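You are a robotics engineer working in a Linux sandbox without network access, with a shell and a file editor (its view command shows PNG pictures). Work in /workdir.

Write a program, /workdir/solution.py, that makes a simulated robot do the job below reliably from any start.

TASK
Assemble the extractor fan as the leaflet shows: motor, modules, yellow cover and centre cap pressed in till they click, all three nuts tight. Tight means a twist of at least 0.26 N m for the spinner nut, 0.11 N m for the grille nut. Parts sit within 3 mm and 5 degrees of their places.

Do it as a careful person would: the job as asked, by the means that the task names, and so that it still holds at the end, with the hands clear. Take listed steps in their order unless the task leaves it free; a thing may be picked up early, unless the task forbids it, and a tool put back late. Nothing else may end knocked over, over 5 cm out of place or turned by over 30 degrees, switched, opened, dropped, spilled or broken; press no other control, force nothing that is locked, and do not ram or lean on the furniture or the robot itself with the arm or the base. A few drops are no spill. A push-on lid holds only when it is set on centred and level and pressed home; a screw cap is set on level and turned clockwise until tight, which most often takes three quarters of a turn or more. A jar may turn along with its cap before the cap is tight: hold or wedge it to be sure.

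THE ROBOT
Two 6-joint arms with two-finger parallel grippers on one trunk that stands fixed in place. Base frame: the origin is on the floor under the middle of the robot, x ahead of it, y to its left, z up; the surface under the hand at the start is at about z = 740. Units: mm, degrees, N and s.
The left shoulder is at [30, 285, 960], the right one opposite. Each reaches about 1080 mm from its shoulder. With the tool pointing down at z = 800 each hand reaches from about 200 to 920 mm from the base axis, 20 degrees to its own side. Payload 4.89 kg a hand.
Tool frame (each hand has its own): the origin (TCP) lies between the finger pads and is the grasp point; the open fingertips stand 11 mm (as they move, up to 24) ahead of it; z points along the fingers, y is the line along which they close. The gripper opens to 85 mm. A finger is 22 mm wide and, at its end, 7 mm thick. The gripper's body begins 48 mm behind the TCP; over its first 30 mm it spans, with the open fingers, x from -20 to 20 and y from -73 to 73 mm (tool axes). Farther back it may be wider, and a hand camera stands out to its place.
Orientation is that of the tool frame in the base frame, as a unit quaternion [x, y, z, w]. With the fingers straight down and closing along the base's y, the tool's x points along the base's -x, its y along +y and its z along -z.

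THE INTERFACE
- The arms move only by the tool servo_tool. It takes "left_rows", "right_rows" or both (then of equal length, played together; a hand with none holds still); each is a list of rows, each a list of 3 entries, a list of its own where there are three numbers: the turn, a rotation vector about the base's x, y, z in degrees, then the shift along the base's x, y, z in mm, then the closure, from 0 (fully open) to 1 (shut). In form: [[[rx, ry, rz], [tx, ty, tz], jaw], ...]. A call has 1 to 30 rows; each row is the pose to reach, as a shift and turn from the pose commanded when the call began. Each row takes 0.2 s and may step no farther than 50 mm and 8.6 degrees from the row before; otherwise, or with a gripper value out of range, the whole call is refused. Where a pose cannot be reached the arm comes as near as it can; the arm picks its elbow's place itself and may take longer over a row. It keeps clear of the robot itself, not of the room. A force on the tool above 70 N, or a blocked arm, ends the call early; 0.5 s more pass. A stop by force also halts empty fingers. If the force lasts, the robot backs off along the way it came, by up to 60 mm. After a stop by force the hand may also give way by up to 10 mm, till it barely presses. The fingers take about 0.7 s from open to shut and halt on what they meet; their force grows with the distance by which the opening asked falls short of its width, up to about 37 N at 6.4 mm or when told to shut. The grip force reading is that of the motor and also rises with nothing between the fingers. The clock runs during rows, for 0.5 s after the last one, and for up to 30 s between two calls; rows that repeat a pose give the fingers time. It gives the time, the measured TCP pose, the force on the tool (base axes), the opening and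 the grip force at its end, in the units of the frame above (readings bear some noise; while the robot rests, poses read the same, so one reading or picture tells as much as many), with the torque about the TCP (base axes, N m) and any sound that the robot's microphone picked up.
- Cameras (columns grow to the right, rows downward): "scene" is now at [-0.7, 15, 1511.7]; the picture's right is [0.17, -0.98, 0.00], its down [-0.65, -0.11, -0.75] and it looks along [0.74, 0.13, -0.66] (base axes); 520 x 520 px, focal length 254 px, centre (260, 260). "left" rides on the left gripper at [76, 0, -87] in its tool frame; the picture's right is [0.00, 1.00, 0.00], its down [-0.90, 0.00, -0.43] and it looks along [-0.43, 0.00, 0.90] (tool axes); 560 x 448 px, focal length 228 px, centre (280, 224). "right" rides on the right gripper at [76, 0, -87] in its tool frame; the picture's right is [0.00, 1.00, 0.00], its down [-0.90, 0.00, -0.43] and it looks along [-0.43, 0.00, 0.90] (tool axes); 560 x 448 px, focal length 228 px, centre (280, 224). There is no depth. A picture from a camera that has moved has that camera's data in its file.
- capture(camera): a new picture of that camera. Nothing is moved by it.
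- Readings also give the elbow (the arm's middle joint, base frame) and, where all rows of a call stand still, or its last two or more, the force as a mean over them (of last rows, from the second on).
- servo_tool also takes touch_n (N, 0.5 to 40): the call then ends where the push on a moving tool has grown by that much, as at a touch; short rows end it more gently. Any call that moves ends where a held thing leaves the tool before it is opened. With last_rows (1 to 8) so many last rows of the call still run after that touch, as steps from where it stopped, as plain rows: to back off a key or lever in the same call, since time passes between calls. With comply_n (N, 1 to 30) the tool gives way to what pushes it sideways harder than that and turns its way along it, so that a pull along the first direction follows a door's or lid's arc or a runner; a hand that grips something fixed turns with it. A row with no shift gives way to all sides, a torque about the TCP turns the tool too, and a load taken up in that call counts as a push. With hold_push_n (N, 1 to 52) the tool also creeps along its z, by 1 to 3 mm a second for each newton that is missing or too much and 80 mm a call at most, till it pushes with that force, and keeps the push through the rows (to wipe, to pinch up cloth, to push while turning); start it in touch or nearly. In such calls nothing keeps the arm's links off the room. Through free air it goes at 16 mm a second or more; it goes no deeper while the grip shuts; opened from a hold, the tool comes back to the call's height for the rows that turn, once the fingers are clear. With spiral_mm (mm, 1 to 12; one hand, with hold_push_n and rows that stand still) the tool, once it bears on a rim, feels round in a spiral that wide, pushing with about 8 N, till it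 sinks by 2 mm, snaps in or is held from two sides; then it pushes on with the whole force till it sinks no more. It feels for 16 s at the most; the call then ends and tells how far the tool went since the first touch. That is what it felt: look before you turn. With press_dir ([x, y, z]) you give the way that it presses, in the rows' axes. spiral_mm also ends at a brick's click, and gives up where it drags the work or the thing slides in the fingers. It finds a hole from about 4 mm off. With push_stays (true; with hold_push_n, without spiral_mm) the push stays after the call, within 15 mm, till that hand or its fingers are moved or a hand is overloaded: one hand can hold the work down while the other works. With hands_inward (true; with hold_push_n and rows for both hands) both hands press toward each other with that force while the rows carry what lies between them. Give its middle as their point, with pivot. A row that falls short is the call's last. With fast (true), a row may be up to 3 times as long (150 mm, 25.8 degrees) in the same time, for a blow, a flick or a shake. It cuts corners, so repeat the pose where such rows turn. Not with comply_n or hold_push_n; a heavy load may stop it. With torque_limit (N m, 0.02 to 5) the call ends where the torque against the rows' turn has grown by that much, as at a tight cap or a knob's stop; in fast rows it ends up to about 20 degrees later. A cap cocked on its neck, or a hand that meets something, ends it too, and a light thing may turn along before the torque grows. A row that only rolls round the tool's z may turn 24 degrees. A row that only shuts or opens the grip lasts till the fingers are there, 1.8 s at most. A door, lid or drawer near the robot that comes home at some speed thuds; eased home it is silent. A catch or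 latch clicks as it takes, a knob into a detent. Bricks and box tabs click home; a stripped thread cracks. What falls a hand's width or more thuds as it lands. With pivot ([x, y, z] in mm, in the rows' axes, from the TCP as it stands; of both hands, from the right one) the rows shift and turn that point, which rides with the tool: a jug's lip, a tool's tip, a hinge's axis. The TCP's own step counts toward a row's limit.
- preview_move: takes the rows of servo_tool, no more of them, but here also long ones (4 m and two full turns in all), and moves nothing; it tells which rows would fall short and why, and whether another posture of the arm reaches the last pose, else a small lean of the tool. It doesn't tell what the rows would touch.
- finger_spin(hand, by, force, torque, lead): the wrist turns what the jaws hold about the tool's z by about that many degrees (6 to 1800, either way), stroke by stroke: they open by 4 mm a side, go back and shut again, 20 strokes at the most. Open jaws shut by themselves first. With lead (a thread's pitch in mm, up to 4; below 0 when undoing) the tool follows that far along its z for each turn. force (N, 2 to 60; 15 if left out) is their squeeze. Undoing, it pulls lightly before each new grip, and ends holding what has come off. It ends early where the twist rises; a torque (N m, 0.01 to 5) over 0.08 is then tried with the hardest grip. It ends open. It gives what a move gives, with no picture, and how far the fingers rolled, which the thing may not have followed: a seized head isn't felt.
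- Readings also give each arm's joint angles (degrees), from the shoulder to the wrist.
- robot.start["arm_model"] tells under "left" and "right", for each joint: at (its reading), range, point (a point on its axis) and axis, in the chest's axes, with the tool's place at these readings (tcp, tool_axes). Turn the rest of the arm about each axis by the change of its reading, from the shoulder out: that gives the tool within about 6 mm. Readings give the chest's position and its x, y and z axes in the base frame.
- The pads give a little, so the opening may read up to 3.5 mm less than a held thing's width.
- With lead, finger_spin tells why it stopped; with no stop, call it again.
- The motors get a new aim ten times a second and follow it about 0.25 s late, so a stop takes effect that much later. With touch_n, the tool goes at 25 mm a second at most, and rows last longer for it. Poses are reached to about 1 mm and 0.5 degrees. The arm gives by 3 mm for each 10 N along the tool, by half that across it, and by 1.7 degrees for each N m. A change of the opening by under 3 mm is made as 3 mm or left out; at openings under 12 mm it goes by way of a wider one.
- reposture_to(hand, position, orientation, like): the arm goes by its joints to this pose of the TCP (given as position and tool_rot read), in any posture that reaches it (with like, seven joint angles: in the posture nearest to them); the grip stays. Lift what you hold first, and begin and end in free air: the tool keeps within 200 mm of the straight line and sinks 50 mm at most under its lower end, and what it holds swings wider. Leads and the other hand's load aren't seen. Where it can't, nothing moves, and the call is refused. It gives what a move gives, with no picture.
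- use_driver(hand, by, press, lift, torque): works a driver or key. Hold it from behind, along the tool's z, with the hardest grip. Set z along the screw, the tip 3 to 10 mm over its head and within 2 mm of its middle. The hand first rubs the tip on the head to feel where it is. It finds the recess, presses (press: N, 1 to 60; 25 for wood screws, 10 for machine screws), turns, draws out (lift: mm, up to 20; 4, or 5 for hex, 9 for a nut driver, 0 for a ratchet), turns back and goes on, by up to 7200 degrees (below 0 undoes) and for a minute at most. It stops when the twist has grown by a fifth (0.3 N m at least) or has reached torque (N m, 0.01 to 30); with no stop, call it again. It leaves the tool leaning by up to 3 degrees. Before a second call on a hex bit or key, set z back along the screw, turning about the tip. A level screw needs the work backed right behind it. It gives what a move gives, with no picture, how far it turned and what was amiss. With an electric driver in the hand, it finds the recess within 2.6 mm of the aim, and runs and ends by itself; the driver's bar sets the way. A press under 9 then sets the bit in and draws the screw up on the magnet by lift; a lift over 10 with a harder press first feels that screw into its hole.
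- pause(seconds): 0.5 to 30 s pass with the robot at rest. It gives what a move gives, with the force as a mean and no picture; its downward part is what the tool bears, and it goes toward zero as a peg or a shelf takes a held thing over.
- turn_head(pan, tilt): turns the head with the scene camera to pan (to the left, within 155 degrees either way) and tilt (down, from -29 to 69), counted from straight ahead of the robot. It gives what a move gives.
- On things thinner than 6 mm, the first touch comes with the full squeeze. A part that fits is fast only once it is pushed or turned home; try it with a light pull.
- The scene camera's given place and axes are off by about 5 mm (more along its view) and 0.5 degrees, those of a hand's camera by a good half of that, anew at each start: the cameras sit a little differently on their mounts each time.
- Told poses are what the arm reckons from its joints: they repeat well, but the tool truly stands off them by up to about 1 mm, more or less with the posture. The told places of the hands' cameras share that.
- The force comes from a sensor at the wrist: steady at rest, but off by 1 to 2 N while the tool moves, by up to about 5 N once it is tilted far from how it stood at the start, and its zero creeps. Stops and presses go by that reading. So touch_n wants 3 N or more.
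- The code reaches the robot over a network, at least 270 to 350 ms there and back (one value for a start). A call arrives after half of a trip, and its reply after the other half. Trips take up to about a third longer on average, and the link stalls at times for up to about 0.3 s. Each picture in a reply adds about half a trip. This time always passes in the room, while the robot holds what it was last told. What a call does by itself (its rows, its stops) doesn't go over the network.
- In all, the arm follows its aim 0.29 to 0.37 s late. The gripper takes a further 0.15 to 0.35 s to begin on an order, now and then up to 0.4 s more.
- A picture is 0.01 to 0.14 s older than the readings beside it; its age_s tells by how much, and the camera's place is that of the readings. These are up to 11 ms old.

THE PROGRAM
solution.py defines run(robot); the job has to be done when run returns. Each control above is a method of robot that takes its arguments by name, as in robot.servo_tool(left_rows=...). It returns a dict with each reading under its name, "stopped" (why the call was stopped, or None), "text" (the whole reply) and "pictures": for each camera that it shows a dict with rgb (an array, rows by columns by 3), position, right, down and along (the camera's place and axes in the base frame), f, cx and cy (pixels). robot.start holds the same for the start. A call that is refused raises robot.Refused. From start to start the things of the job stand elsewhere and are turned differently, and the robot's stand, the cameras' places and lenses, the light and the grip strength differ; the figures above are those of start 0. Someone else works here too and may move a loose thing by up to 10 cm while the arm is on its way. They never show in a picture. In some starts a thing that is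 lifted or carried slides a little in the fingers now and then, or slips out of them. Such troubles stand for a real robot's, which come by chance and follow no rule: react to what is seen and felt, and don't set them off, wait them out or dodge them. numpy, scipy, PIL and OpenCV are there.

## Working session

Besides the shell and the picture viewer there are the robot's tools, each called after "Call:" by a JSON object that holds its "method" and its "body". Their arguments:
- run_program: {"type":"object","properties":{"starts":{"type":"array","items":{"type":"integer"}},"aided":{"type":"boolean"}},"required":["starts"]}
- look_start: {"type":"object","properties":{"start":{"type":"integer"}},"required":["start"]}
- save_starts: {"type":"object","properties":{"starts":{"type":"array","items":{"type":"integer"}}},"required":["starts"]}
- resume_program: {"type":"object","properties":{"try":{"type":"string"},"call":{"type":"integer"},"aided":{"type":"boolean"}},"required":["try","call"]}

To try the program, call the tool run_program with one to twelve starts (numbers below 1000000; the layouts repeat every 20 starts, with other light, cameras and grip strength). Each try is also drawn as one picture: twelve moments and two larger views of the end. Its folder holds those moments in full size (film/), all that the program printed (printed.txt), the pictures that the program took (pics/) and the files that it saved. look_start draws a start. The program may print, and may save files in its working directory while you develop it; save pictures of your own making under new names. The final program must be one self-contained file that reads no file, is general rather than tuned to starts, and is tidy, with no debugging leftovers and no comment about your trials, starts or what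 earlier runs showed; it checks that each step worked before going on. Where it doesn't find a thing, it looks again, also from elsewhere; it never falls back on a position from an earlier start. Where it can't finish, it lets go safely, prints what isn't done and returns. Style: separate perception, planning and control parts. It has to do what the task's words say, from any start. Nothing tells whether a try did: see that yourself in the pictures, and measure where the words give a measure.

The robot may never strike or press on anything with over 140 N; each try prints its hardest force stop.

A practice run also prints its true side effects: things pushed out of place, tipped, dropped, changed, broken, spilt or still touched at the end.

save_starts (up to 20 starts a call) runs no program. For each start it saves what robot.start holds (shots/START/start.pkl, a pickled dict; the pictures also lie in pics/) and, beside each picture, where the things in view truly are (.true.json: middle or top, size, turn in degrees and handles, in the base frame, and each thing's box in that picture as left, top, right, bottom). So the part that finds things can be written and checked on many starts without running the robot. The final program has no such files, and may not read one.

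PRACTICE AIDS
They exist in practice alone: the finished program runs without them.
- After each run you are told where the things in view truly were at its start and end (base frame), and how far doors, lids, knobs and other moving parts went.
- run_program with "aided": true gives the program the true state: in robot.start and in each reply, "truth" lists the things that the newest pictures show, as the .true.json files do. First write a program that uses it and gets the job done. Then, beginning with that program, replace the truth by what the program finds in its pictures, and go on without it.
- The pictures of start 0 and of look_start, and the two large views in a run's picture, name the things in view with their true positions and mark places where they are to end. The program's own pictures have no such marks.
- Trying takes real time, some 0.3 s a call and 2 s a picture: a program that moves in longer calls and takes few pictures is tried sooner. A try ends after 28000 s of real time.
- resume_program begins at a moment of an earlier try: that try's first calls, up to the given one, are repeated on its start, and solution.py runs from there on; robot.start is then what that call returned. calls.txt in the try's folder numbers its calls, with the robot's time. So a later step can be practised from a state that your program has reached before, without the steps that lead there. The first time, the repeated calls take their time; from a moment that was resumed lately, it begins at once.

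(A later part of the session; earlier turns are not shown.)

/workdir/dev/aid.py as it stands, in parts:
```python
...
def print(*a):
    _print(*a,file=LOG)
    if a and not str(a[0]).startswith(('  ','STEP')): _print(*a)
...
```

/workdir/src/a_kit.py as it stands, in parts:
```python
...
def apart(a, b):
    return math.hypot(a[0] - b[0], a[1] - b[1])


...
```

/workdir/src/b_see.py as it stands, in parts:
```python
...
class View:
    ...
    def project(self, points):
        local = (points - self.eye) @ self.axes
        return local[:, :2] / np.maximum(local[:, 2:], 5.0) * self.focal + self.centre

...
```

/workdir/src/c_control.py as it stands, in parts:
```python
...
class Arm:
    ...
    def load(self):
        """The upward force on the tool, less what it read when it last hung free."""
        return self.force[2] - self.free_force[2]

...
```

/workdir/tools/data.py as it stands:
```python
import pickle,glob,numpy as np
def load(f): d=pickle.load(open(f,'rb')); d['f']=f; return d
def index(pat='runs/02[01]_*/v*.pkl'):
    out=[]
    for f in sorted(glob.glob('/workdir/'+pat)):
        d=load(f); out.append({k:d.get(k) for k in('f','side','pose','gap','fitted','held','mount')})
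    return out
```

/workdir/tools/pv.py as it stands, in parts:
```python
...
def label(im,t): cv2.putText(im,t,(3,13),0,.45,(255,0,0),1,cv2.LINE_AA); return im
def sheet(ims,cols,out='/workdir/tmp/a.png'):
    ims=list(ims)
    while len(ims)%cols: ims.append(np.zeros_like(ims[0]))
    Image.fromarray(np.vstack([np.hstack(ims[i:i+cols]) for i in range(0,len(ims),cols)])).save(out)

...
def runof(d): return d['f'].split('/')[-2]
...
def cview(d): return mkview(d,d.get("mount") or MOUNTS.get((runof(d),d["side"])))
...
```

Call:
{"method": "run_program", "body": {"starts": [40,41,42,43,44,45,46,47], "aided": true}}

```text
start 40: the program ran to its end; ended at 253 s after 120 calls; force stops 0; side effects: none; picture: runs/024_start40/film.png
truly, at the start (base frame, mm): fan housing middle [581.0, 124.0, 802.0], turned -38.0 degrees; fan impeller middle [727.0, -121.0, 760.0], turned -87.0 degrees; motor capacitor middle [611.0, -257.0, 760.0], turned -87.0 degrees; insect screen middle [556.0, 453.0, 753.0], turned -88.0 degrees; front grille middle [721.0, 458.0, 778.0], turned -88.0 degrees; fan motor middle [747.0, -276.0, 782.0], turned -87.0 degrees; spinner nut middle [672.0, -290.0, 750.0], turned -87.0 degrees; timer module middle [614.0, -107.0, 756.0], turned -87.0 degrees; humidity sensor middle [601.0, -216.0, 756.0], turned 77.0 degrees; terminal cover middle [540.0, -125.0, 752.0], turned -87.0 degrees; grille nut middle [544.0, -215.0, 750.0], turned -87.0 degrees; grille nut middle [547.0, -290.0, 750.0], turned -87.0 degrees; centre cap middle [669.0, -215.0, 750.0], turned -87.0 degrees; module tray middle [648.0, -196.0, 745.0], turned -87.0 degrees; yellow t-shirt middle [933.0, -306.0, 776.0], its own corners (two of the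 hem, then the upper outer ends) [[854.0, -310.0, 745.0], [926.0, -302.0, 745.0], [982.0, -404.0, 745.0], [878.0, -229.0, 745.0]], the middle of its top edge [1017.0, -329.0, 749.0], 21% lying open; small washing tub middle [930.0, -315.0, 785.0], turned -90.0 degrees
truly, at the end (base frame, mm): fan housing middle [581.0, 124.0, 802.0], turned -38.0 degrees; fan impeller middle [727.0, -120.0, 760.0], turned -96.0 degrees; motor capacitor middle [611.0, -257.0, 760.0], turned -87.0 degrees; insect screen middle [556.0, 453.0, 753.0], turned -88.0 degrees; front grille middle [721.0, 458.0, 778.0], turned -88.0 degrees; fan motor middle [791.0, -268.0, 778.0], turned -84.0 degrees; spinner nut middle [673.0, -290.0, 750.0], turned -85.0 degrees; timer module middle [614.0, -107.0, 756.0], turned -87.0 degrees; humidity sensor middle [595.0, -219.0, 756.0], turned 67.0 degrees; terminal cover middle [534.0, -122.0, 752.0], turned -98.0 degrees; grille nut middle [543.0, -215.0, 750.0], turned -100.0 degrees; grille nut middle [556.0, -275.0, 756.0], turned -28.0 degrees; centre cap middle [670.0, -229.0, 750.0], turned 94.0 degrees; module tray middle [648.0, -196.0, 745.0], turned -87.0 degrees; yellow t-shirt middle [938.0, -305.0, 775.0], its own corners (two of the hem, then the upper outer ends) [[858.0, -309.0, 745.0], [931.0, -302.0, 745.0], [986.0, -404.0, 745.0], [883.0, -228.0, 745.0]], the middle of its top edge [1022.0, -330.0, 749.0], 20% lying open; small washing tub middle [934.0, -315.0, 785.0], turned -91.0 degrees
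DROP terminal cover 2 4 [(7, 180, 744.0)]
DROP grille nut 1 4 [(1, 0, 744.0), (75, 0, 744.0)]
DROP centre cap 3 4 [(14, 180, 744.0)]
DROP humidity sensor 2 4 [(7, 0, 744.0)]
DROP setback capacitor the fingers came down on something
DROP impeller 3 4 [(1, 0, 744.0)]
DROP spinner nut 1 4 [(1, 0, 744.0)]
DROP motor 1 4 [(45, 63, 740.0)]
DROP grille nut 2 4 [(17, 90, 742.0), (75, 0, 744.0)]
DROP timer 3 4 [(0, 0, 744.0)]
LIE {'name': 'fan motor', 'centre': [791.0, -268.0, 778.0], 'size': [40.0, 40.0, 76.0], 'yaw': -84.0, 'tilt': 63, 'foot_top_z': [741.0, 815.0]}
LIE {'name': 'terminal cover', 'centre': [534.0, -122.0, 752.0], 'size': [55.0, 21.0, 17.0], 'yaw': -98.0, 'tilt': 180, 'foot_top_z': [744.0, 761.0]}
LIE {'name': 'grille nut', 'centre': [556.0, -275.0, 756.0], 'size': [23.0, 23.0, 13.0], 'yaw': -28.0, 'tilt': 90, 'foot_top_z': [742.0, 770.0]}
LIE {'name': 'centre cap', 'centre': [670.0, -229.0, 750.0], 'size': [42.0, 42.0, 12.0], 'yaw': 94.0, 'tilt': 180, 'foot_top_z': [744.0, 756.0]}

start 41: the program ran to its end; ended at 248 s after 116 calls; force stops 0; side effects: none; picture: runs/024_start41/film.png
truly, at the start (base frame, mm): fan housing middle [669.0, 61.0, 802.0], turned 9.0 degrees; fan impeller middle [827.0, -161.0, 760.0], turned -88.0 degrees; motor capacitor middle [711.0, -297.0, 760.0], turned -88.0 degrees; insect screen middle [686.0, 429.0, 753.0], turned -100.0 degrees; front grille middle [848.0, 401.0, 778.0], turned -100.0 degrees; fan motor middle [847.0, -317.0, 782.0], turned -88.0 degrees; spinner nut middle [772.0, -330.0, 750.0], turned -88.0 degrees; timer module middle [715.0, -147.0, 756.0], turned -88.0 degrees; humidity sensor middle [705.0, -212.0, 756.0], turned -88.0 degrees; terminal cover middle [640.0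, -165.0, 752.0], turned -88.0 degrees; grille nut middle [644.0, -255.0, 750.0], turned -88.0 degrees; grille nut middle [647.0, -330.0, 750.0], turned -88.0 degrees; centre cap middle [769.0, -255.0, 750.0], turned -88.0 degrees; module tray middle [748.0, -236.0, 745.0], turned -88.0 degrees
truly, at the end (base frame, mm): fan housing middle [669.0, 61.0, 802.0], turned 9.0 degrees; fan impeller middle [827.0, -161.0, 760.0], turned -93.0 degrees; motor capacitor middle [710.0, -293.0, 760.0], turned -83.0 degrees; insect screen middle [686.0, 429.0, 753.0], turned -100.0 degrees; front grille middle [848.0, 401.0, 778.0], turned -100.0 degrees; fan motor middle [855.0, -318.0, 782.0], turned -86.0 degrees; spinner nut middle [772.0, -330.0, 750.0], turned -86.0 degrees; timer module middle [717.0, -124.0, 762.0], turned -176.0 degrees; humidity sensor middle [703.0, -215.0, 756.0], turned -75.0 degrees; terminal cover middle [643.0, -159.0, 752.0], turned -80.0 degrees; grille nut middle [643.0, -255.0, 750.0], turned -102.0 degrees; grille nut middle [647.0, -330.0, 750.0], turned -100.0 degrees; centre cap middle [765.0, -217.0, 750.0], turned 92.0 degrees; module tray middle [748.0, -236.0, 745.0], turned -88.0 degrees; yellow t-shirt middle [1040.0, -356.0, 775.0], its own corners (two of the hem, then the upper outer ends) [[960.0, -359.0, 745.0], [1033.0, -352.0, 745.0], [1087.0, -455.0, 745.0], [985.0, -278.0, 745.0]], the middle of its top edge [1124.0, -381.0, 749.0], 20% lying open; small washing tub middle [1036.0, -365.0, 785.0], turned -91.0 degrees
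DROP grille nut 2 4 [(1, 0, 744.0), (75, 0, 744.0)]
DROP capacitor 3 4 [(4, 0, 744.0)]
DROP impeller 1 4 [(0, 0, 744.0)]
DROP timer 3 4 [(23, 90, 744.0)]
DROP terminal cover 1 4 [(7, 0, 744.0)]
DROP motor 3 4 [(8, 0, 744.0)]
DROP spinner nut 1 4 [(0, 0, 744.0)]
DROP grille nut 1 4 [(0, 0, 744.0), (75, 0, 744.0)]
DROP humidity sensor 2 4 [(4, 0, 744.0)]
DROP centre cap 3 4 [(38, 180, 744.0)]
LIE {'name': 'timer module', 'centre': [717.0, -124.0, 762.0], 'size': [36.0, 22.0, 24.0], 'yaw': -176.0, 'tilt': 90, 'foot_top_z': [744.0, 780.0]}
LIE {'name': 'centre cap', 'centre': [765.0, -217.0, 750.0], 'size': [42.0, 42.0, 12.0], 'yaw': 92.0, 'tilt': 180, 'foot_top_z': [744.0, 756.0]}

start 42: the program ran to its end; ended at 257 s after 118 calls; force stops 0; side effects: none; picture: runs/024_start42/film.png
truly, at the start (base frame, mm): fan housing middle [650.0, 85.0, 802.0], turned 65.0 degrees; fan impeller middle [776.0, -196.0, 760.0], turned -93.0 degrees; motor capacitor middle [647.0, -320.0, 760.0], turned -93.0 degrees; insect screen middle [610.0, 370.0, 753.0], turned -90.0 degrees; front grille middle [775.0, 370.0, 778.0], turned -90.0 degrees; fan motor middle [781.0, -353.0, 782.0], turned -93.0 degrees; spinner nut middle [705.0, -359.0, 750.0], turned -93.0 degrees; timer module middle [666.0, -171.0, 756.0], turned -93.0 degrees; humidity sensor middle [650.0, -235.0, 756.0], turned -93.0 degrees; terminal cover middle [590.0, -182.0, 752.0], turned -93.0 degrees; grille nut middle [585.0, -272.0, 750.0], turned -93.0 degrees; grille nut middle [581.0, -347.0, 750.0], turned -93.0 degrees; centre cap middle [709.0, -284.0, 750.0], turned -93.0 degrees; module tray middle [690.0, -263.0, 745.0], turned -93.0 degrees; green parts tray middle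 [715.0, 370.0, 745.0], turned -90.0 degrees; yellow t-shirt middle [983.0, -355.0, 776.0], its own corners (two of the hem, then the upper outer ends) [[904.0, -360.0, 745.0], [976.0, -352.0, 745.0], [1033.0, -454.0, 745.0], [928.0, -279.0, 745.0]], the middle of its top edge [1067.0, -378.0, 749.0], 21% lying open
truly, at the end (base frame, mm): fan housing middle [660.0, 94.0, 802.0], turned 72.0 degrees; fan impeller middle [770.0, -177.0, 760.0], turned -80.0 degrees; motor capacitor middle [666.0, -312.0, 755.0], turned -107.0 degrees; insect screen middle [610.0, 370.0, 753.0], turned -90.0 degrees; front grille middle [775.0, 370.0, 778.0], turned -90.0 degrees; fan motor middle [783.0, -353.0, 782.0], turned -97.0 degrees; timer module middle [706.0, -82.0, 751.0], turned 38.0 degrees; humidity sensor middle [650.0, -217.0, 756.0], turned -80.0 degrees; terminal cover middle [621.0, -182.0, 752.0], turned -94.0 degrees; grille nut middle [585.0, -272.0, 750.0], turned -93.0 degrees; grille nut middle [586.0, -311.0, 750.0], turned -62.0 degrees; centre cap middle [698.0, -216.0, 750.0], turned -85.0 degrees; module tray middle [690.0, -263.0, 745.0], turned -93.0 degrees; green parts tray middle [715.0, 370.0, 745.0], turned -90.0 degrees; yellow t-shirt middle [983.0, -355.0, 776.0], its own corners (two of the hem, then the upper outer ends) [[904.0, -360.0, 745.0], [976.0, -352.0, 745.0], [1033.0, -454.0, 745.0], [928.0, -279.0, 745.0]], the middle of its top edge [1067.0, -378.0, 749.0], 21% lying open; small washing tub middle [980.0, -365.0, 785.0], turned -90.0 degrees
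DROP grille nut 4 4 [(36, 0, 744.0), (75, 0, 744.0)]
DROP motor 2 4 [(2, 0, 744.0)]
DROP humidity sensor 3 4 [(18, 0, 744.0)]
DROP setback grille nut the fingers came down on something
DROP centre cap 4 4 [(69, 0, 744.0)]
DROP capacitor 2 4 [(21, 90, 740.0)]
DROP timer 4 4 [(100, 90, 740.0)]
DROP spinner nut 2 4 [(3, 0, 744.0)]
DROP impeller 4 4 [(20, 0, 744.0)]
DROP terminal cover 1 4 [(31, 180, 744.0)]
LIE {'name': 'timer module', 'centre': [704.0, -78.0, 751.0], 'size': [36.0, 22.0, 24.0], 'yaw': 33.0, 'tilt': 90, 'foot_top_z': [740.0, 762.0]}
LIE {'name': 'motor capacitor', 'centre': [666.0, -312.0, 755.0], 'size': [22.0, 22.0, 32.0], 'yaw': -107.0, 'tilt': 90, 'foot_top_z': [740.0, 770.0]}
LIE {'name': 'terminal cover', 'centre': [621.0, -182.0, 752.0], 'size': [55.0, 21.0, 17.0], 'yaw': -94.0, 'tilt': 180, 'foot_top_z': [744.0, 761.0]}

start 43: the program ran to its end; ended at 249 s after 118 calls; force stops 0; side effects: none; picture: runs/024_start43/film.png
truly, at the start (base frame, mm): fan housing middle [580.0, 49.0, 802.0], turned -24.0 degrees; fan impeller middle [713.0, -233.0, 760.0], turned -92.0 degrees; motor capacitor middle [586.0, -360.0, 760.0], turned -92.0 degrees; insect screen middle [560.0, 320.0, 753.0], turned -90.0 degrees; front grille middle [725.0, 320.0, 778.0], turned -90.0 degrees; fan motor middle [720.0, -390.0, 782.0], turned -92.0 degrees; spinner nut middle [645.0, -397.0, 750.0], turned -92.0 degrees; timer module middle [601.0, -211.0, 756.0], turned -92.0 degrees; humidity sensor middle [606.0, -269.0, 756.0], turned -79.0 degrees; terminal cover middle [526.0, -223.0, 752.0], turned -92.0 degrees; grille nut middle [523.0, -313.0, 750.0], turned -92.0 degrees; grille nut middle [520.0, -388.0, 750.0], turned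 -92.0 degrees; centre cap middle [647.0, -322.0, 750.0], turned -92.0 degrees; module tray middle [628.0, -302.0, 745.0], turned -92.0 degrees; green parts tray middle [665.0, 320.0, 745.0], turned -90.0 degrees; yellow t-shirt middle [933.0, -406.0, 776.0], its own corners (two of the hem, then the upper outer ends) [[854.0, -410.0, 745.0], [926.0, -402.0, 745.0], [982.0, -504.0, 745.0], [878.0, -329.0, 745.0]], the middle of its top edge [1017.0, -429.0, 749.0], 21% lying open
truly, at the end (base frame, mm): fan housing middle [580.0, 49.0, 802.0], turned -24.0 degrees; fan impeller middle [704.0, -219.0, 760.0], turned -80.0 degrees; motor capacitor middle [606.0, -460.0, 756.0], turned -57.0 degrees; insect screen middle [560.0, 320.0, 753.0], turned -90.0 degrees; front grille middle [725.0, 320.0, 778.0], turned -90.0 degrees; fan motor middle [760.0, -409.0, 764.0], turned -131.0 degrees; spinner nut middle [703.0, -381.0, 750.0], turned -94.0 degrees; timer module middle [595.0, -135.0, 752.0], turned -68.0 degrees; humidity sensor middle [612.0, -300.0, 755.0], turned 175.0 degrees; terminal cover middle [525.0, -223.0, 752.0], turned -88.0 degrees; grille nut middle [521.0, -313.0, 750.0], turned -85.0 degrees; grille nut middle [520.0, -388.0, 750.0], turned -76.0 degrees; centre cap middle [646.0, -347.0, 750.0], turned -93.0 degrees; module tray middle [628.0, -301.0, 745.0], turned -92.0 degrees; green parts tray middle [665.0, 320.0, 745.0], turned -90.0 degrees; yellow t-shirt middle [933.0, -406.0, 776.0], its own corners (two of the hem, then the upper outer ends) [[854.0, -410.0, 745.0], [926.0, -402.0, 745.0], [982.0, -504.0, 745.0], [878.0, -329.0, 745.0]], the middle of its top edge [1017.0, -429.0, 749.0], 21% lying open
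DROP timer 3 4 [(76, 0, 740.0)]
DROP terminal cover 2 4 [(1, 0, 744.0)]
DROP centre cap 3 4 [(25, 0, 744.0)]
DROP capacitor 3 4 [(102, 0, 740.0)]
DROP grille nut 2 4 [(2, 0, 744.0), (75, 0, 744.0)]
DROP motor 3 4 [(44, 90, 736.0)]
DROP grille nut 3 4 [(0, 0, 744.0), (75, 0, 744.0)]
DROP humidity sensor 3 4 [(32, 90, 744.0)]
DROP impeller 3 4 [(17, 0, 744.0)]
DROP spinner nut 2 4 [(60, 0, 744.0)]
LIE {'name': 'fan motor', 'centre': [760.0, -409.0, 764.0], 'size': [40.0, 40.0, 76.0], 'yaw': -131.0, 'tilt': 90, 'foot_top_z': [736.0, 792.0]}
LIE {'name': 'humidity sensor', 'centre': [612.0, -300.0, 755.0], 'size': [22.0, 22.0, 24.0], 'yaw': 175.0, 'tilt': 90, 'foot_top_z': [744.0, 766.0]}

start 44: the program ran to its end; ended at 248 s after 116 calls; force stops 0; side effects: none; picture: runs/024_start44/film.png
truly, at the start (base frame, mm): fan housing middle [622.0, 154.0, 802.0], turned 168.0 degrees; fan impeller middle [775.0, -119.0, 760.0], turned -96.0 degrees; motor capacitor middle [640.0, -236.0, 760.0], turned -96.0 degrees; insect screen middle [607.0, 429.0, 753.0], turned -90.0 degrees; front grille middle [772.0, 428.0, 778.0], turned -90.0 degrees; fan motor middle [772.0, -276.0, 782.0], turned -96.0 degrees; spinner nut middle [696.0, -278.0, 750.0], turned -96.0 degrees; timer module middle [666.0, -88.0, 756.0], turned -96.0 degrees; humidity sensor middle [650.0, -181.0, 756.0], turned -140.0 degrees; terminal cover middle [590.0, -95.0, 752.0], turned -96.0 degrees; grille nut middle [580.0, -185.0, 750.0], turned -96.0 degrees; grille nut middle [572.0, -259.0, 750.0], turned -96.0 degrees; centre cap middle [704.0, -203.0, 750.0], turned -96.0 degrees; module tray middle [686.0, -181.0, 745.0], turned -96.0 degrees; green parts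 tray middle [712.0, 429.0, 745.0], turned -90.0 degrees; yellow t-shirt middle [983.0, -306.0, 776.0], its own corners (two of the hem, then the upper outer ends) [[904.0, -310.0, 745.0], [976.0, -302.0, 745.0], [1032.0, -404.0, 745.0], [928.0, -229.0, 745.0]], the middle of its top edge [1067.0, -329.0, 749.0], 21% lying open
truly, at the end (base frame, mm): fan housing middle [622.0, 154.0, 802.0], turned 168.0 degrees; fan impeller middle [774.0, -118.0, 760.0], turned -91.0 degrees; motor capacitor middle [635.0, -239.0, 760.0], turned -107.0 degrees; insect screen middle [607.0, 429.0, 753.0], turned -90.0 degrees; front grille middle [772.0, 428.0, 778.0], turned -90.0 degrees; fan motor middle [771.0, -276.0, 782.0], turned -99.0 degrees; spinner nut middle [709.0, -277.0, 750.0], turned -93.0 degrees; timer module middle [666.0, -88.0, 756.0], turned -96.0 degrees; humidity sensor middle [677.0, -221.0, 756.0], turned -35.0 degrees; terminal cover middle [584.0, -79.0, 752.0], turned -117.0 degrees; grille nut middle [571.0, -168.0, 750.0], turned -79.0 degrees; grille nut middle [573.0, -259.0, 750.0], turned -78.0 degrees; centre cap middle [708.0, -204.0, 750.0], turned -89.0 degrees; module tray middle [686.0, -181.0, 745.0], turned -96.0 degrees; green parts tray middle [712.0, 429.0, 745.0], turned -90.0 degrees; fan leaflet middle [1002.0, 78.0, 873.0], turned -88.0 degrees
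DROP motor 1 4 [(1, 0, 744.0)]
DROP spinner nut 3 4 [(13, 0, 744.0)]
DROP impeller 2 4 [(1, 0, 744.0)]
DROP timer 1 4 [(0, 0, 744.0)]
DROP centre cap 1 4 [(2, 0, 744.0)]
DROP capacitor 2 4 [(1, 0, 744.0)]
DROP grille nut 2 4 [(1, 0, 744.0), (74, 0, 744.0)]
DROP humidity sensor 4 4 [(48, 180, 744.0)]
DROP grille nut 2 4 [(19, 0, 744.0), (74, 0, 744.0)]
DROP terminal cover 3 4 [(17, 180, 744.0)]
LIE {'name': 'humidity sensor', 'centre': [677.0, -221.0, 756.0], 'size': [22.0, 22.0, 24.0], 'yaw': -35.0, 'tilt': 180, 'foot_top_z': [744.0, 768.0]}
LIE {'name': 'terminal cover', 'centre': [584.0, -79.0, 752.0], 'size': [55.0, 21.0, 17.0], 'yaw': -117.0, 'tilt': 180, 'foot_top_z': [744.0, 761.0]}

start 45: the program ran to its end; ended at 275 s after 124 calls; force stops 0; side effects: none; picture: runs/024_start45/film.png
truly, at the start (base frame, mm): fan housing middle [711.0, 104.0, 802.0], turned -90.0 degrees; fan impeller middle [835.0, -189.0, 760.0], turned -90.0 degrees; motor capacitor middle [713.0, -321.0, 760.0], turned -90.0 degrees; insect screen middle [660.0, 370.0, 753.0], turned -90.0 degrees; front grille middle [825.0, 370.0, 778.0], turned -90.0 degrees; fan motor middle [848.0, -346.0, 782.0], turned -90.0 degrees; spinner nut middle [773.0, -356.0, 750.0], turned -90.0 degrees; timer module middle [723.0, -171.0, 756.0], turned -90.0 degrees; humidity sensor middle [705.0, -227.0, 756.0], turned -72.0 degrees; terminal cover middle [648.0, -186.0, 752.0], turned -90.0 degrees; grille nut middle [648.0, -276.0, 750.0], turned -90.0 degrees; grille nut middle [648.0, -351.0, 750.0], turned -90.0 degrees; centre cap middle [773.0, -281.0, 750.0], turned -90.0 degrees; module tray middle [753.0, -261.0, 745.0], turned -90.0 degrees
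truly, at the end (base frame, mm): fan housing middle [711.0, 104.0, 802.0], turned -90.0 degrees; fan impeller middle [834.0, -190.0, 760.0], turned -90.0 degrees; motor capacitor middle [713.0, -321.0, 760.0], turned -90.0 degrees; insect screen middle [660.0, 370.0, 753.0], turned -90.0 degrees; front grille middle [825.0, 370.0, 778.0], turned -90.0 degrees; fan motor middle [882.0, -391.0, 764.0], turned -135.0 degrees; spinner nut middle [774.0, -357.0, 750.0], turned -90.0 degrees; timer module middle [697.0, -81.0, 751.0], turned -178.0 degrees; humidity sensor middle [674.0, -242.0, 755.0], turned -72.0 degrees; terminal cover middle [646.0, -186.0, 752.0], turned -96.0 degrees; grille nut middle [651.0, -260.0, 750.0], turned -104.0 degrees; grille nut middle [649.0, -352.0, 750.0], turned -90.0 degrees; centre cap middle [772.0, -281.0, 750.0], turned -90.0 degrees; module tray middle [753.0, -261.0, 745.0], turned -90.0 degrees; fan leaflet middle [1055.0, 48.0, 873.0], turned -91.0 degrees; green parts tray middle [765.0, 370.0, 745.0], turned -90.0 degrees
DROP humidity sensor 4 4 [(34, 90, 744.0)]
DROP impeller 2 4 [(1, 0, 744.0)]
DROP motor 2 4 [(56, 90, 740.0)]
DROP capacitor 2 4 [(0, 0, 744.0)]
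DROP timer 4 4 [(94, 90, 740.0)]
DROP grille nut 4 4 [(16, 0, 744.0), (75, 0, 744.0)]
DROP terminal cover 2 4 [(2, 0, 744.0)]
DROP spinner nut 1 4 [(1, 0, 744.0)]
DROP centre cap 2 4 [(1, 0, 744.0)]
DROP grille nut 3 4 [(1, 0, 744.0), (91, 0, 744.0)]
LIE {'name': 'fan motor', 'centre': [882.0, -391.0, 764.0], 'size': [40.0, 40.0, 76.0], 'yaw': -135.0, 'tilt': 90, 'foot_top_z': [740.0, 788.0]}
LIE {'name': 'humidity sensor', 'centre': [674.0, -242.0, 755.0], 'size': [22.0, 22.0, 24.0], 'yaw': -72.0, 'tilt': 90, 'foot_top_z': [744.0, 766.0]}
LIE {'name': 'timer module', 'centre': [697.0, -81.0, 751.0], 'size': [36.0, 22.0, 24.0], 'yaw': -178.0, 'tilt': 90, 'foot_top_z': [740.0, 762.0]}

start 46: the program ran to its end; ended at 247 s after 116 calls; force stops 0; side effects: none; picture: runs/024_start46/film.png
truly, at the start (base frame, mm): fan housing middle [647.0, 76.0, 802.0], turned 146.0 degrees; fan impeller middle [779.0, -182.0, 760.0], turned -93.0 degrees; motor capacitor middle [650.0, -306.0, 760.0], turned -93.0 degrees; insect screen middle [615.0, 428.0, 753.0], turned -100.0 degrees; front grille middle [777.0, 399.0, 778.0], turned -100.0 degrees; fan motor middle [783.0, -339.0, 782.0], turned -93.0 degrees; spinner nut middle [707.0, -344.0, 750.0], turned -93.0 degrees; timer module middle [668.0, -157.0, 756.0], turned -93.0 degrees; humidity sensor middle [653.0, -221.0, 756.0], turned -93.0 degrees; terminal cover middle [593.0, -167.0, 752.0], turned -93.0 degrees; grille nut middle [587.0, -257.0, 750.0], turned -93.0 degrees; grille nut middle [583.0, -332.0, 750.0], turned -93.0 degrees; centre cap middle [712.0, -269.0, 750.0], turned -93.0 degrees; module tray middle [693.0, -248.0, 745.0], turned -93.0 degrees
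truly, at the end (base frame, mm): fan housing middle [647.0, 76.0, 802.0], turned 146.0 degrees; fan impeller middle [778.0, -182.0, 760.0], turned -88.0 degrees; motor capacitor middle [651.0, -291.0, 760.0], turned -102.0 degrees; insect screen middle [615.0, 428.0, 753.0], turned -100.0 degrees; front grille middle [777.0, 399.0, 778.0], turned -100.0 degrees; fan motor middle [783.0, -337.0, 782.0], turned -97.0 degrees; spinner nut middle [700.0, -319.0, 750.0], turned 114.0 degrees; timer module middle [667.0, -157.0, 756.0], turned -85.0 degrees; humidity sensor middle [653.0, -221.0, 756.0], turned -80.0 degrees; terminal cover middle [577.0, -166.0, 752.0], turned -89.0 degrees; grille nut middle [588.0, -255.0, 750.0], turned -74.0 degrees; grille nut middle [625.0, -365.0, 750.0], turned -55.0 degrees; centre cap middle [685.0, -219.0, 750.0], turned -87.0 degrees; module tray middle [693.0, -248.0, 745.0], turned -93.0 degrees; green parts tray middle [718.0, 410.0, 745.0], turned -100.0 degrees
DROP humidity sensor 2 4 [(1, 0, 744.0)]
DROP timer 1 4 [(1, 0, 744.0)]
DROP spinner nut 3 4 [(26, 180, 744.0)]
DROP terminal cover 1 4 [(16, 180, 744.0)]
DROP grille nut 3 4 [(53, 0, 744.0), (75, 0, 744.0)]
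DROP motor 3 4 [(2, 0, 744.0)]
DROP grille nut 3 4 [(2, 0, 744.0), (114, 0, 744.0)]
DROP capacitor 3 4 [(15, 0, 744.0)]
DROP centre cap 4 4 [(57, 0, 744.0)]
DROP impeller 1 4 [(1, 0, 744.0)]
LIE {'name': 'spinner nut', 'centre': [700.0, -319.0, 750.0], 'size': [22.0, 22.0, 13.0], 'yaw': 114.0, 'tilt': 180, 'foot_top_z': [744.0, 757.0]}
LIE {'name': 'terminal cover', 'centre': [577.0, -166.0, 752.0], 'size': [55.0, 21.0, 17.0], 'yaw': -89.0, 'tilt': 180, 'foot_top_z': [744.0, 761.0]}

start 47: the program ran to its end; ended at 272 s after 124 calls; force stops 0; side effects: none; picture: runs/024_start47/film.png
truly, at the start (base frame, mm): fan housing middle [643.0, -47.0, 802.0], turned 14.0 degrees; fan impeller middle [729.0, -290.0, 760.0], turned -92.0 degrees; motor capacitor middle [602.0, -417.0, 760.0], turned -92.0 degrees; insect screen middle [560.0, 270.0, 753.0], turned -90.0 degrees; front grille middle [725.0, 270.0, 778.0], turned -90.0 degrees; fan motor middle [736.0, -447.0, 782.0], turned -92.0 degrees; spinner nut middle [661.0, -454.0, 750.0], turned -92.0 degrees; timer module middle [618.0, -268.0, 756.0], turned -92.0 degrees; humidity sensor middle [598.0, -316.0, 756.0], turned 36.0 degrees; terminal cover middle [542.0, -280.0, 752.0], turned -92.0 degrees; grille nut middle [539.0, -370.0, 750.0], turned -92.0 degrees; grille nut middle [536.0, -445.0, 750.0], turned -92.0 degrees; centre cap middle [664.0, -379.0, 750.0], turned -92.0 degrees; module tray middle [645.0, -359.0, 745.0], turned -92.0 degrees; green parts tray middle [665.0, 270.0, 745.0], turned -90.0 degrees
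truly, at the end (base frame, mm): fan housing middle [643.0, -47.0, 802.0], turned 14.0 degrees; fan impeller middle [724.0, -288.0, 760.0], turned -83.0 degrees; motor capacitor middle [525.0, -417.0, 755.0], turned -8.0 degrees; insect screen middle [560.0, 270.0, 753.0], turned -90.0 degrees; front grille middle [725.0, 270.0, 778.0], turned -90.0 degrees; fan motor middle [736.0, -448.0, 782.0], turned -94.0 degrees; spinner nut middle [661.0, -452.0, 750.0], turned -94.0 degrees; timer module middle [573.0, -277.0, 755.0], turned -159.0 degrees; humidity sensor middle [827.0, -79.0, 751.0], turned -32.0 degrees; terminal cover middle [538.0, -271.0, 752.0], turned -93.0 degrees; grille nut middle [653.0, -390.0, 756.0], turned -16.0 degrees; grille nut middle [537.0, -445.0, 750.0], turned -93.0 degrees; centre cap middle [682.0, -375.0, 750.0], turned -102.0 degrees; module tray middle [645.0, -359.0, 745.0], turned -92.0 degrees; yellow t-shirt middle [933.0, -455.0, 776.0], its own corners (two of the hem, then the upper outer ends) [[854.0, -460.0, 745.0], [926.0, -452.0, 745.0], [983.0, -554.0, 745.0], [878.0, -379.0, 745.0]], the middle of its top edge [1017.0, -478.0, 749.0], 21% lying open; small washing tub middle [930.0, -465.0, 785.0], turned -90.0 degrees
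DROP timer 3 4 [(45, 90, 744.0)]
DROP impeller 3 4 [(5, 0, 744.0)]
DROP spinner nut 1 4 [(2, 0, 744.0)]
DROP grille nut 4 4 [(75, 0, 744.0), (85, 90, 740.0)]
DROP capacitor 4 4 [(77, 90, 743.0)]
DROP motor 1 4 [(1, 0, 744.0)]
DROP humidity sensor 4 4 [(330, 90, 740.0)]
DROP centre cap 1 4 [(18, 0, 744.0)]
DROP setback grille nut the fingers came down on something
DROP setback terminal cover the fingers came down on something
LIE {'name': 'humidity sensor', 'centre': [827.0, -79.0, 751.0], 'size': [22.0, 22.0, 24.0], 'yaw': -32.0, 'tilt': 90, 'foot_top_z': [740.0, 762.0]}
LIE {'name': 'timer module', 'centre': [573.0, -277.0, 755.0], 'size': [36.0, 22.0, 24.0], 'yaw': -159.0, 'tilt': 90, 'foot_top_z': [744.0, 766.0]}
LIE {'name': 'motor capacitor', 'centre': [525.0, -417.0, 755.0], 'size': [22.0, 22.0, 32.0], 'yaw': -8.0, 'tilt': 90, 'foot_top_z': [742.0, 767.0]}
LIE {'name': 'grille nut', 'centre': [653.0, -390.0, 756.0], 'size': [23.0, 23.0, 13.0], 'yaw': -16.0, 'tilt': 90, 'foot_top_z': [742.0, 770.0]}
```

```bash
cd /workdir && for f in runs/024_*/log.txt; do grep -B4 "DROP setback" $f | sed -E -e "s/, /,/g" -e "s/\['stopped in row ([0-9]+) \((left|right) hand\): the force on the tool[^]]*\]/TOUCH\1/" | cut -c1-200 | sed "s|^|${f:5:11}|"; done; grep -h "EYES part" runs/024_start4[027]/log.txt | cut -c1-120
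```

```text
024_start40  #52 t=118.5 r n=6 p=[611.4,-257.3,822.8] y=0 F=[-0.4,0.1,0.6] Tz=0.01 g=38.4/0   | otor[747,-276,744,-87,0] sing[581,124,740,-38,0]
024_start40  #53 look right motor
024_start40  EYES part 1.1s ([610.9,-257.0,744.0,0.9],'err',[-0.1,-0.0,0.0,0.0],0.75)
024_start40  #54 t=122.9 r n=10 p=[611.1,-256.8,790.3] y=0 F=[0.0,0.1,0.8] Tz=0.0 g=38.4/0 {'touch_n': 5.0} TOUCH10 | otor[747,-276,744,-87,0] sing[581,124,740,-38,0]
024_start40DROP setback capacitor the fingers came down on something
024_start42  #42 t=97.1 r n=6 p=[585.4,-272.5,803.8] y=-0 F=[0.1,-0.2,0.0] Tz=0.02 g=39.8/0   | otor[783,-353,744,-97,0] sing[650,85,740,65,0]
024_start42  #43 look right motor
024_start42  EYES part 1.4s ([584.7,-271.6,744.0,-0.0],'err',[-0.3,0.4,0.0,0.0],0.87)
024_start42  #44 t=101.7 r n=8 p=[584.6,-271.2,773.5] y=-0 F=[-0.4,0.3,0.8] Tz=0.02 g=39.8/0 {'touch_n': 5.0} TOUCH8 | otor[783,-353,744,-97,0] sing[650,85,740,65,0]
024_start42DROP setback grille nut the fingers came down on something
024_start47  #84 t=180.8 r n=8 p=[535.5,-444.7,803.9] y=-0 F=[0.2,-0.4,-0.1] Tz=0.02 g=39.4/0   | otor[736,-448,744,-94,0] sing[643,-47,740,14,0]
024_start47  #85 look right motor
024_start47  EYES part 1.5s ([536.6,-444.9,744.0,-0.3],'err',[0.6,0.1,0.0,0.0],0.74)
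024_start47  #86 t=184.9 r n=8 p=[537.3,-444.8,788.2] y=-0 F=[0.3,-0.4,1.4] Tz=-0.01 g=39.4/0 {'touch_n': 5.0} TOUCH7 | otor[736,-448,744,-94,0] sing[643,-47,740,14,0]
024_start47DROP setback grille nut the fingers came down on something
024_start47--
024_start47  #90 t=194.0 r n=2 p=[539.2,-271.0,808.5] y=87 F=[0.3,-0.4,-0.6] Tz=0.0 g=36.7/0   | otor[736,-448,744,-94,0] sing[643,-47,740,14,0]
024_start47  #91 look right motor
024_start47  EYES part 1.7s ([539.0,-270.9,744.0,86.9],'err',[1.0,0.1,0.0,-0.1],0.93)
024_start47  #92 t=198.5 r n=8 p=[538.6,-270.6,788.7] y=87 F=[0.7,0.2,1.2] Tz=0.0 g=36.7/0 {'touch_n': 5.0} TOUCH8 | otor[736,-448,744,-94,0] sing[643,-47,740,14,0]
024_start47DROP setback terminal cover the fingers came down on something
  EYES part 1.7s ([540.3, -125.3, 744.0, 92.7], 'err', [0.3, -0.3, 0.0, -0.3], 0.9)
  EYES part 1.2s ([544.1, -214.9, 744.0, -0.8], 'err', [0.1, 0.1, 0.0, 0.0], 0.71)
  EYES part 1.2s ([669.1, -214.4, 744.0, -1.9], 'err', [0.1, 0.6, 0.0, 0.0], 0.77)
  EYES part 1.6s ([600.5, -215.3, 744.0, 77.2], 'err', [-0.5, 0.7, 0.0, 0.2], 0.71)
  EYES part 1.1s ([610.9, -257.0, 744.0, 0.9], 'err', [-0.1, -0.0, 0.0, 0.0], 0.75)
  EYES part 1.5s ([726.7, -121.9, 744.0, -0.7], 'err', [-0.3, -0.9, 0.0, 0.0], 0.82)
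  EYES part 1.3s ([672.3, -289.6, 744.0, -0.2], 'err', [0.3, 0.4, 0.0, 0.0], 0.8)
  EYES part 1.2s ([747.3, -275.9, 744.0, 1.1], 'err', [0.3, 0.1, 0.0, 0.0], 0.53)
  EYES part 1.4s ([546.9, -290.2, 744.0, -0.3], 'err', [-0.1, -0.2, 0.0, 0.0], 0.72)
  EYES part 1.6s ([613.8, -106.5, 744.0, 93.1], 'err', [-0.2, 0.5, 0.0, 0.1], 0.76)
  EYES part 1.1s ([580.9, -346.7, 744.0, -0.4], 'err', [-0.1, 0.3, 0.0, 0.0], 0.86)
  EYES part 1.4s ([781.2, -352.6, 744.0, 1.4], 'err', [0.2, 0.4, 0.0, 0.0], 0.77)
  EYES part 1.3s ([649.7, -235.1, 744.0, -2.7], 'err', [-0.3, -0.1, 0.0, 0.3], 0.79)
  EYES part 1.4s ([584.7, -271.6, 744.0, -0.0], 'err', [-0.3, 0.4, 0.0, 0.0], 0.87)
  EYES part 1.2s ([709.4, -283.4, 744.0, 0.7], 'err', [0.4, 0.6, 0.0, 0.0], 0.84)
  EYES part 1.3s ([647.3, -320.4, 744.0, 1.3], 'err', [0.3, -0.4, 0.0, 0.0], 0.87)
  EYES part 1.8s ([666.0, -170.4, 744.0, 86.6], 'err', [1.0, 0.6, 0.0, -0.4], 0.85)
  EYES part 1.7s ([704.9, -358.4, 744.0, -0.6], 'err', [-0.1, 0.6, 0.0, 0.0], 0.89)
  EYES part 1.6s ([776.1, -197.2, 744.0, -0.1], 'err', [0.1, -1.2, 0.0, 0.0], 0.85)
  EYES part 1.6s ([590.3, -181.3, 744.0, 86.6], 'err', [0.3, 0.7, 0.0, -0.4], 0.93)
  EYES part 1.5s ([618.4, -267.3, 744.0, 88.2], 'err', [0.4, 0.7, 0.0, 0.2], 0.83)
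  EYES part 1.4s ([729.6, -291.7, 744.0, -1.3], 'err', [0.6, -1.7, 0.0, 0.0], 0.91)
  EYES part 1.5s ([661.3, -454.8, 744.0, -1.0], 'err', [0.3, -0.8, 0.0, 0.0], 0.83)
  EYES part 1.3s ([539.0, -369.7, 744.0, -0.4], 'err', [-0.0, 0.3, 0.0, 0.0], 0.73)
  EYES part 1.4s ([602.7, -417.2, 744.0, 0.8], 'err', [0.7, -0.2, 0.0, 0.0], 0.87)
  EYES part 0.9s ([736.9, -447.2, 744.0, 1.0], 'err', [0.9, -0.2, 0.0, 0.0], 0.66)
  EYES part 1.3s ([599.0, -315.6, 744.0, 35.9], 'err', [1.0, 0.4, 0.0, -0.1], 0.77)
  EYES part 1.5s ([683.6, -374.3, 744.0, -1.9], 'err', [1.6, 0.7, 0.0, 0.0], 0.73)
  EYES part 1.3s ([682.8, -374.5, 744.0, -1.7], 'err', [0.8, 0.5, 0.0, 0.0], 0.79)
  EYES part 1.5s ([536.6, -444.9, 744.0, -0.3], 'err', [0.6, 0.1, 0.0, 0.0], 0.74)
  EYES part 1.7s ([538.9, -270.8, 744.0, 86.7], 'err', [0.9, 0.2, 0.0, -0.3], 0.93)
  EYES part 1.7s ([539.0, -270.9, 744.0, 86.9], 'err', [1.0, 0.1, 0.0, -0.1], 0.93)
```

```bash
cd /workdir && cat > tmp/t21.py <<'EOF'
from pv import *
ims=[]
for i in index('runs/024_*/v*.pkl'):
    if abs(i['gap']-45)>1.5: continue
    d=load(i['f']); v=cview(d); t=min((t for t in d['truth'] if 'centre' in t and 'tilt' in t and 'tray' not in t['name']),key=lambda t:apart(t['centre'],v.hand))
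    if t['tilt']<5: continue
    c=v.project(np.array([t['centre']],float))[0].astype(int); h=70 if 'motor' in t['name'] and 'fan' in t['name'] else 48
    im=(255*(d['pic']['rgb']/255.)**.7).astype(np.uint8)
    im=cv2.resize(im[c[1]-h:c[1]+h,c[0]-h:c[0]+h],(200,200),interpolation=cv2.INTER_CUBIC)
    ims.append((t['name'],t['tilt'],runof(i),label(im,f"{t['name'][-7:]} {t['tilt']} {runof(i)[-2:]} {i['f'][-8:-4]}")))
ims.sort(key=lambda a:a[:3]); print(len(ims))
sheet([a[3] for a in ims],9)
EOF
./py tmp/t21.py
```

```text
61
```

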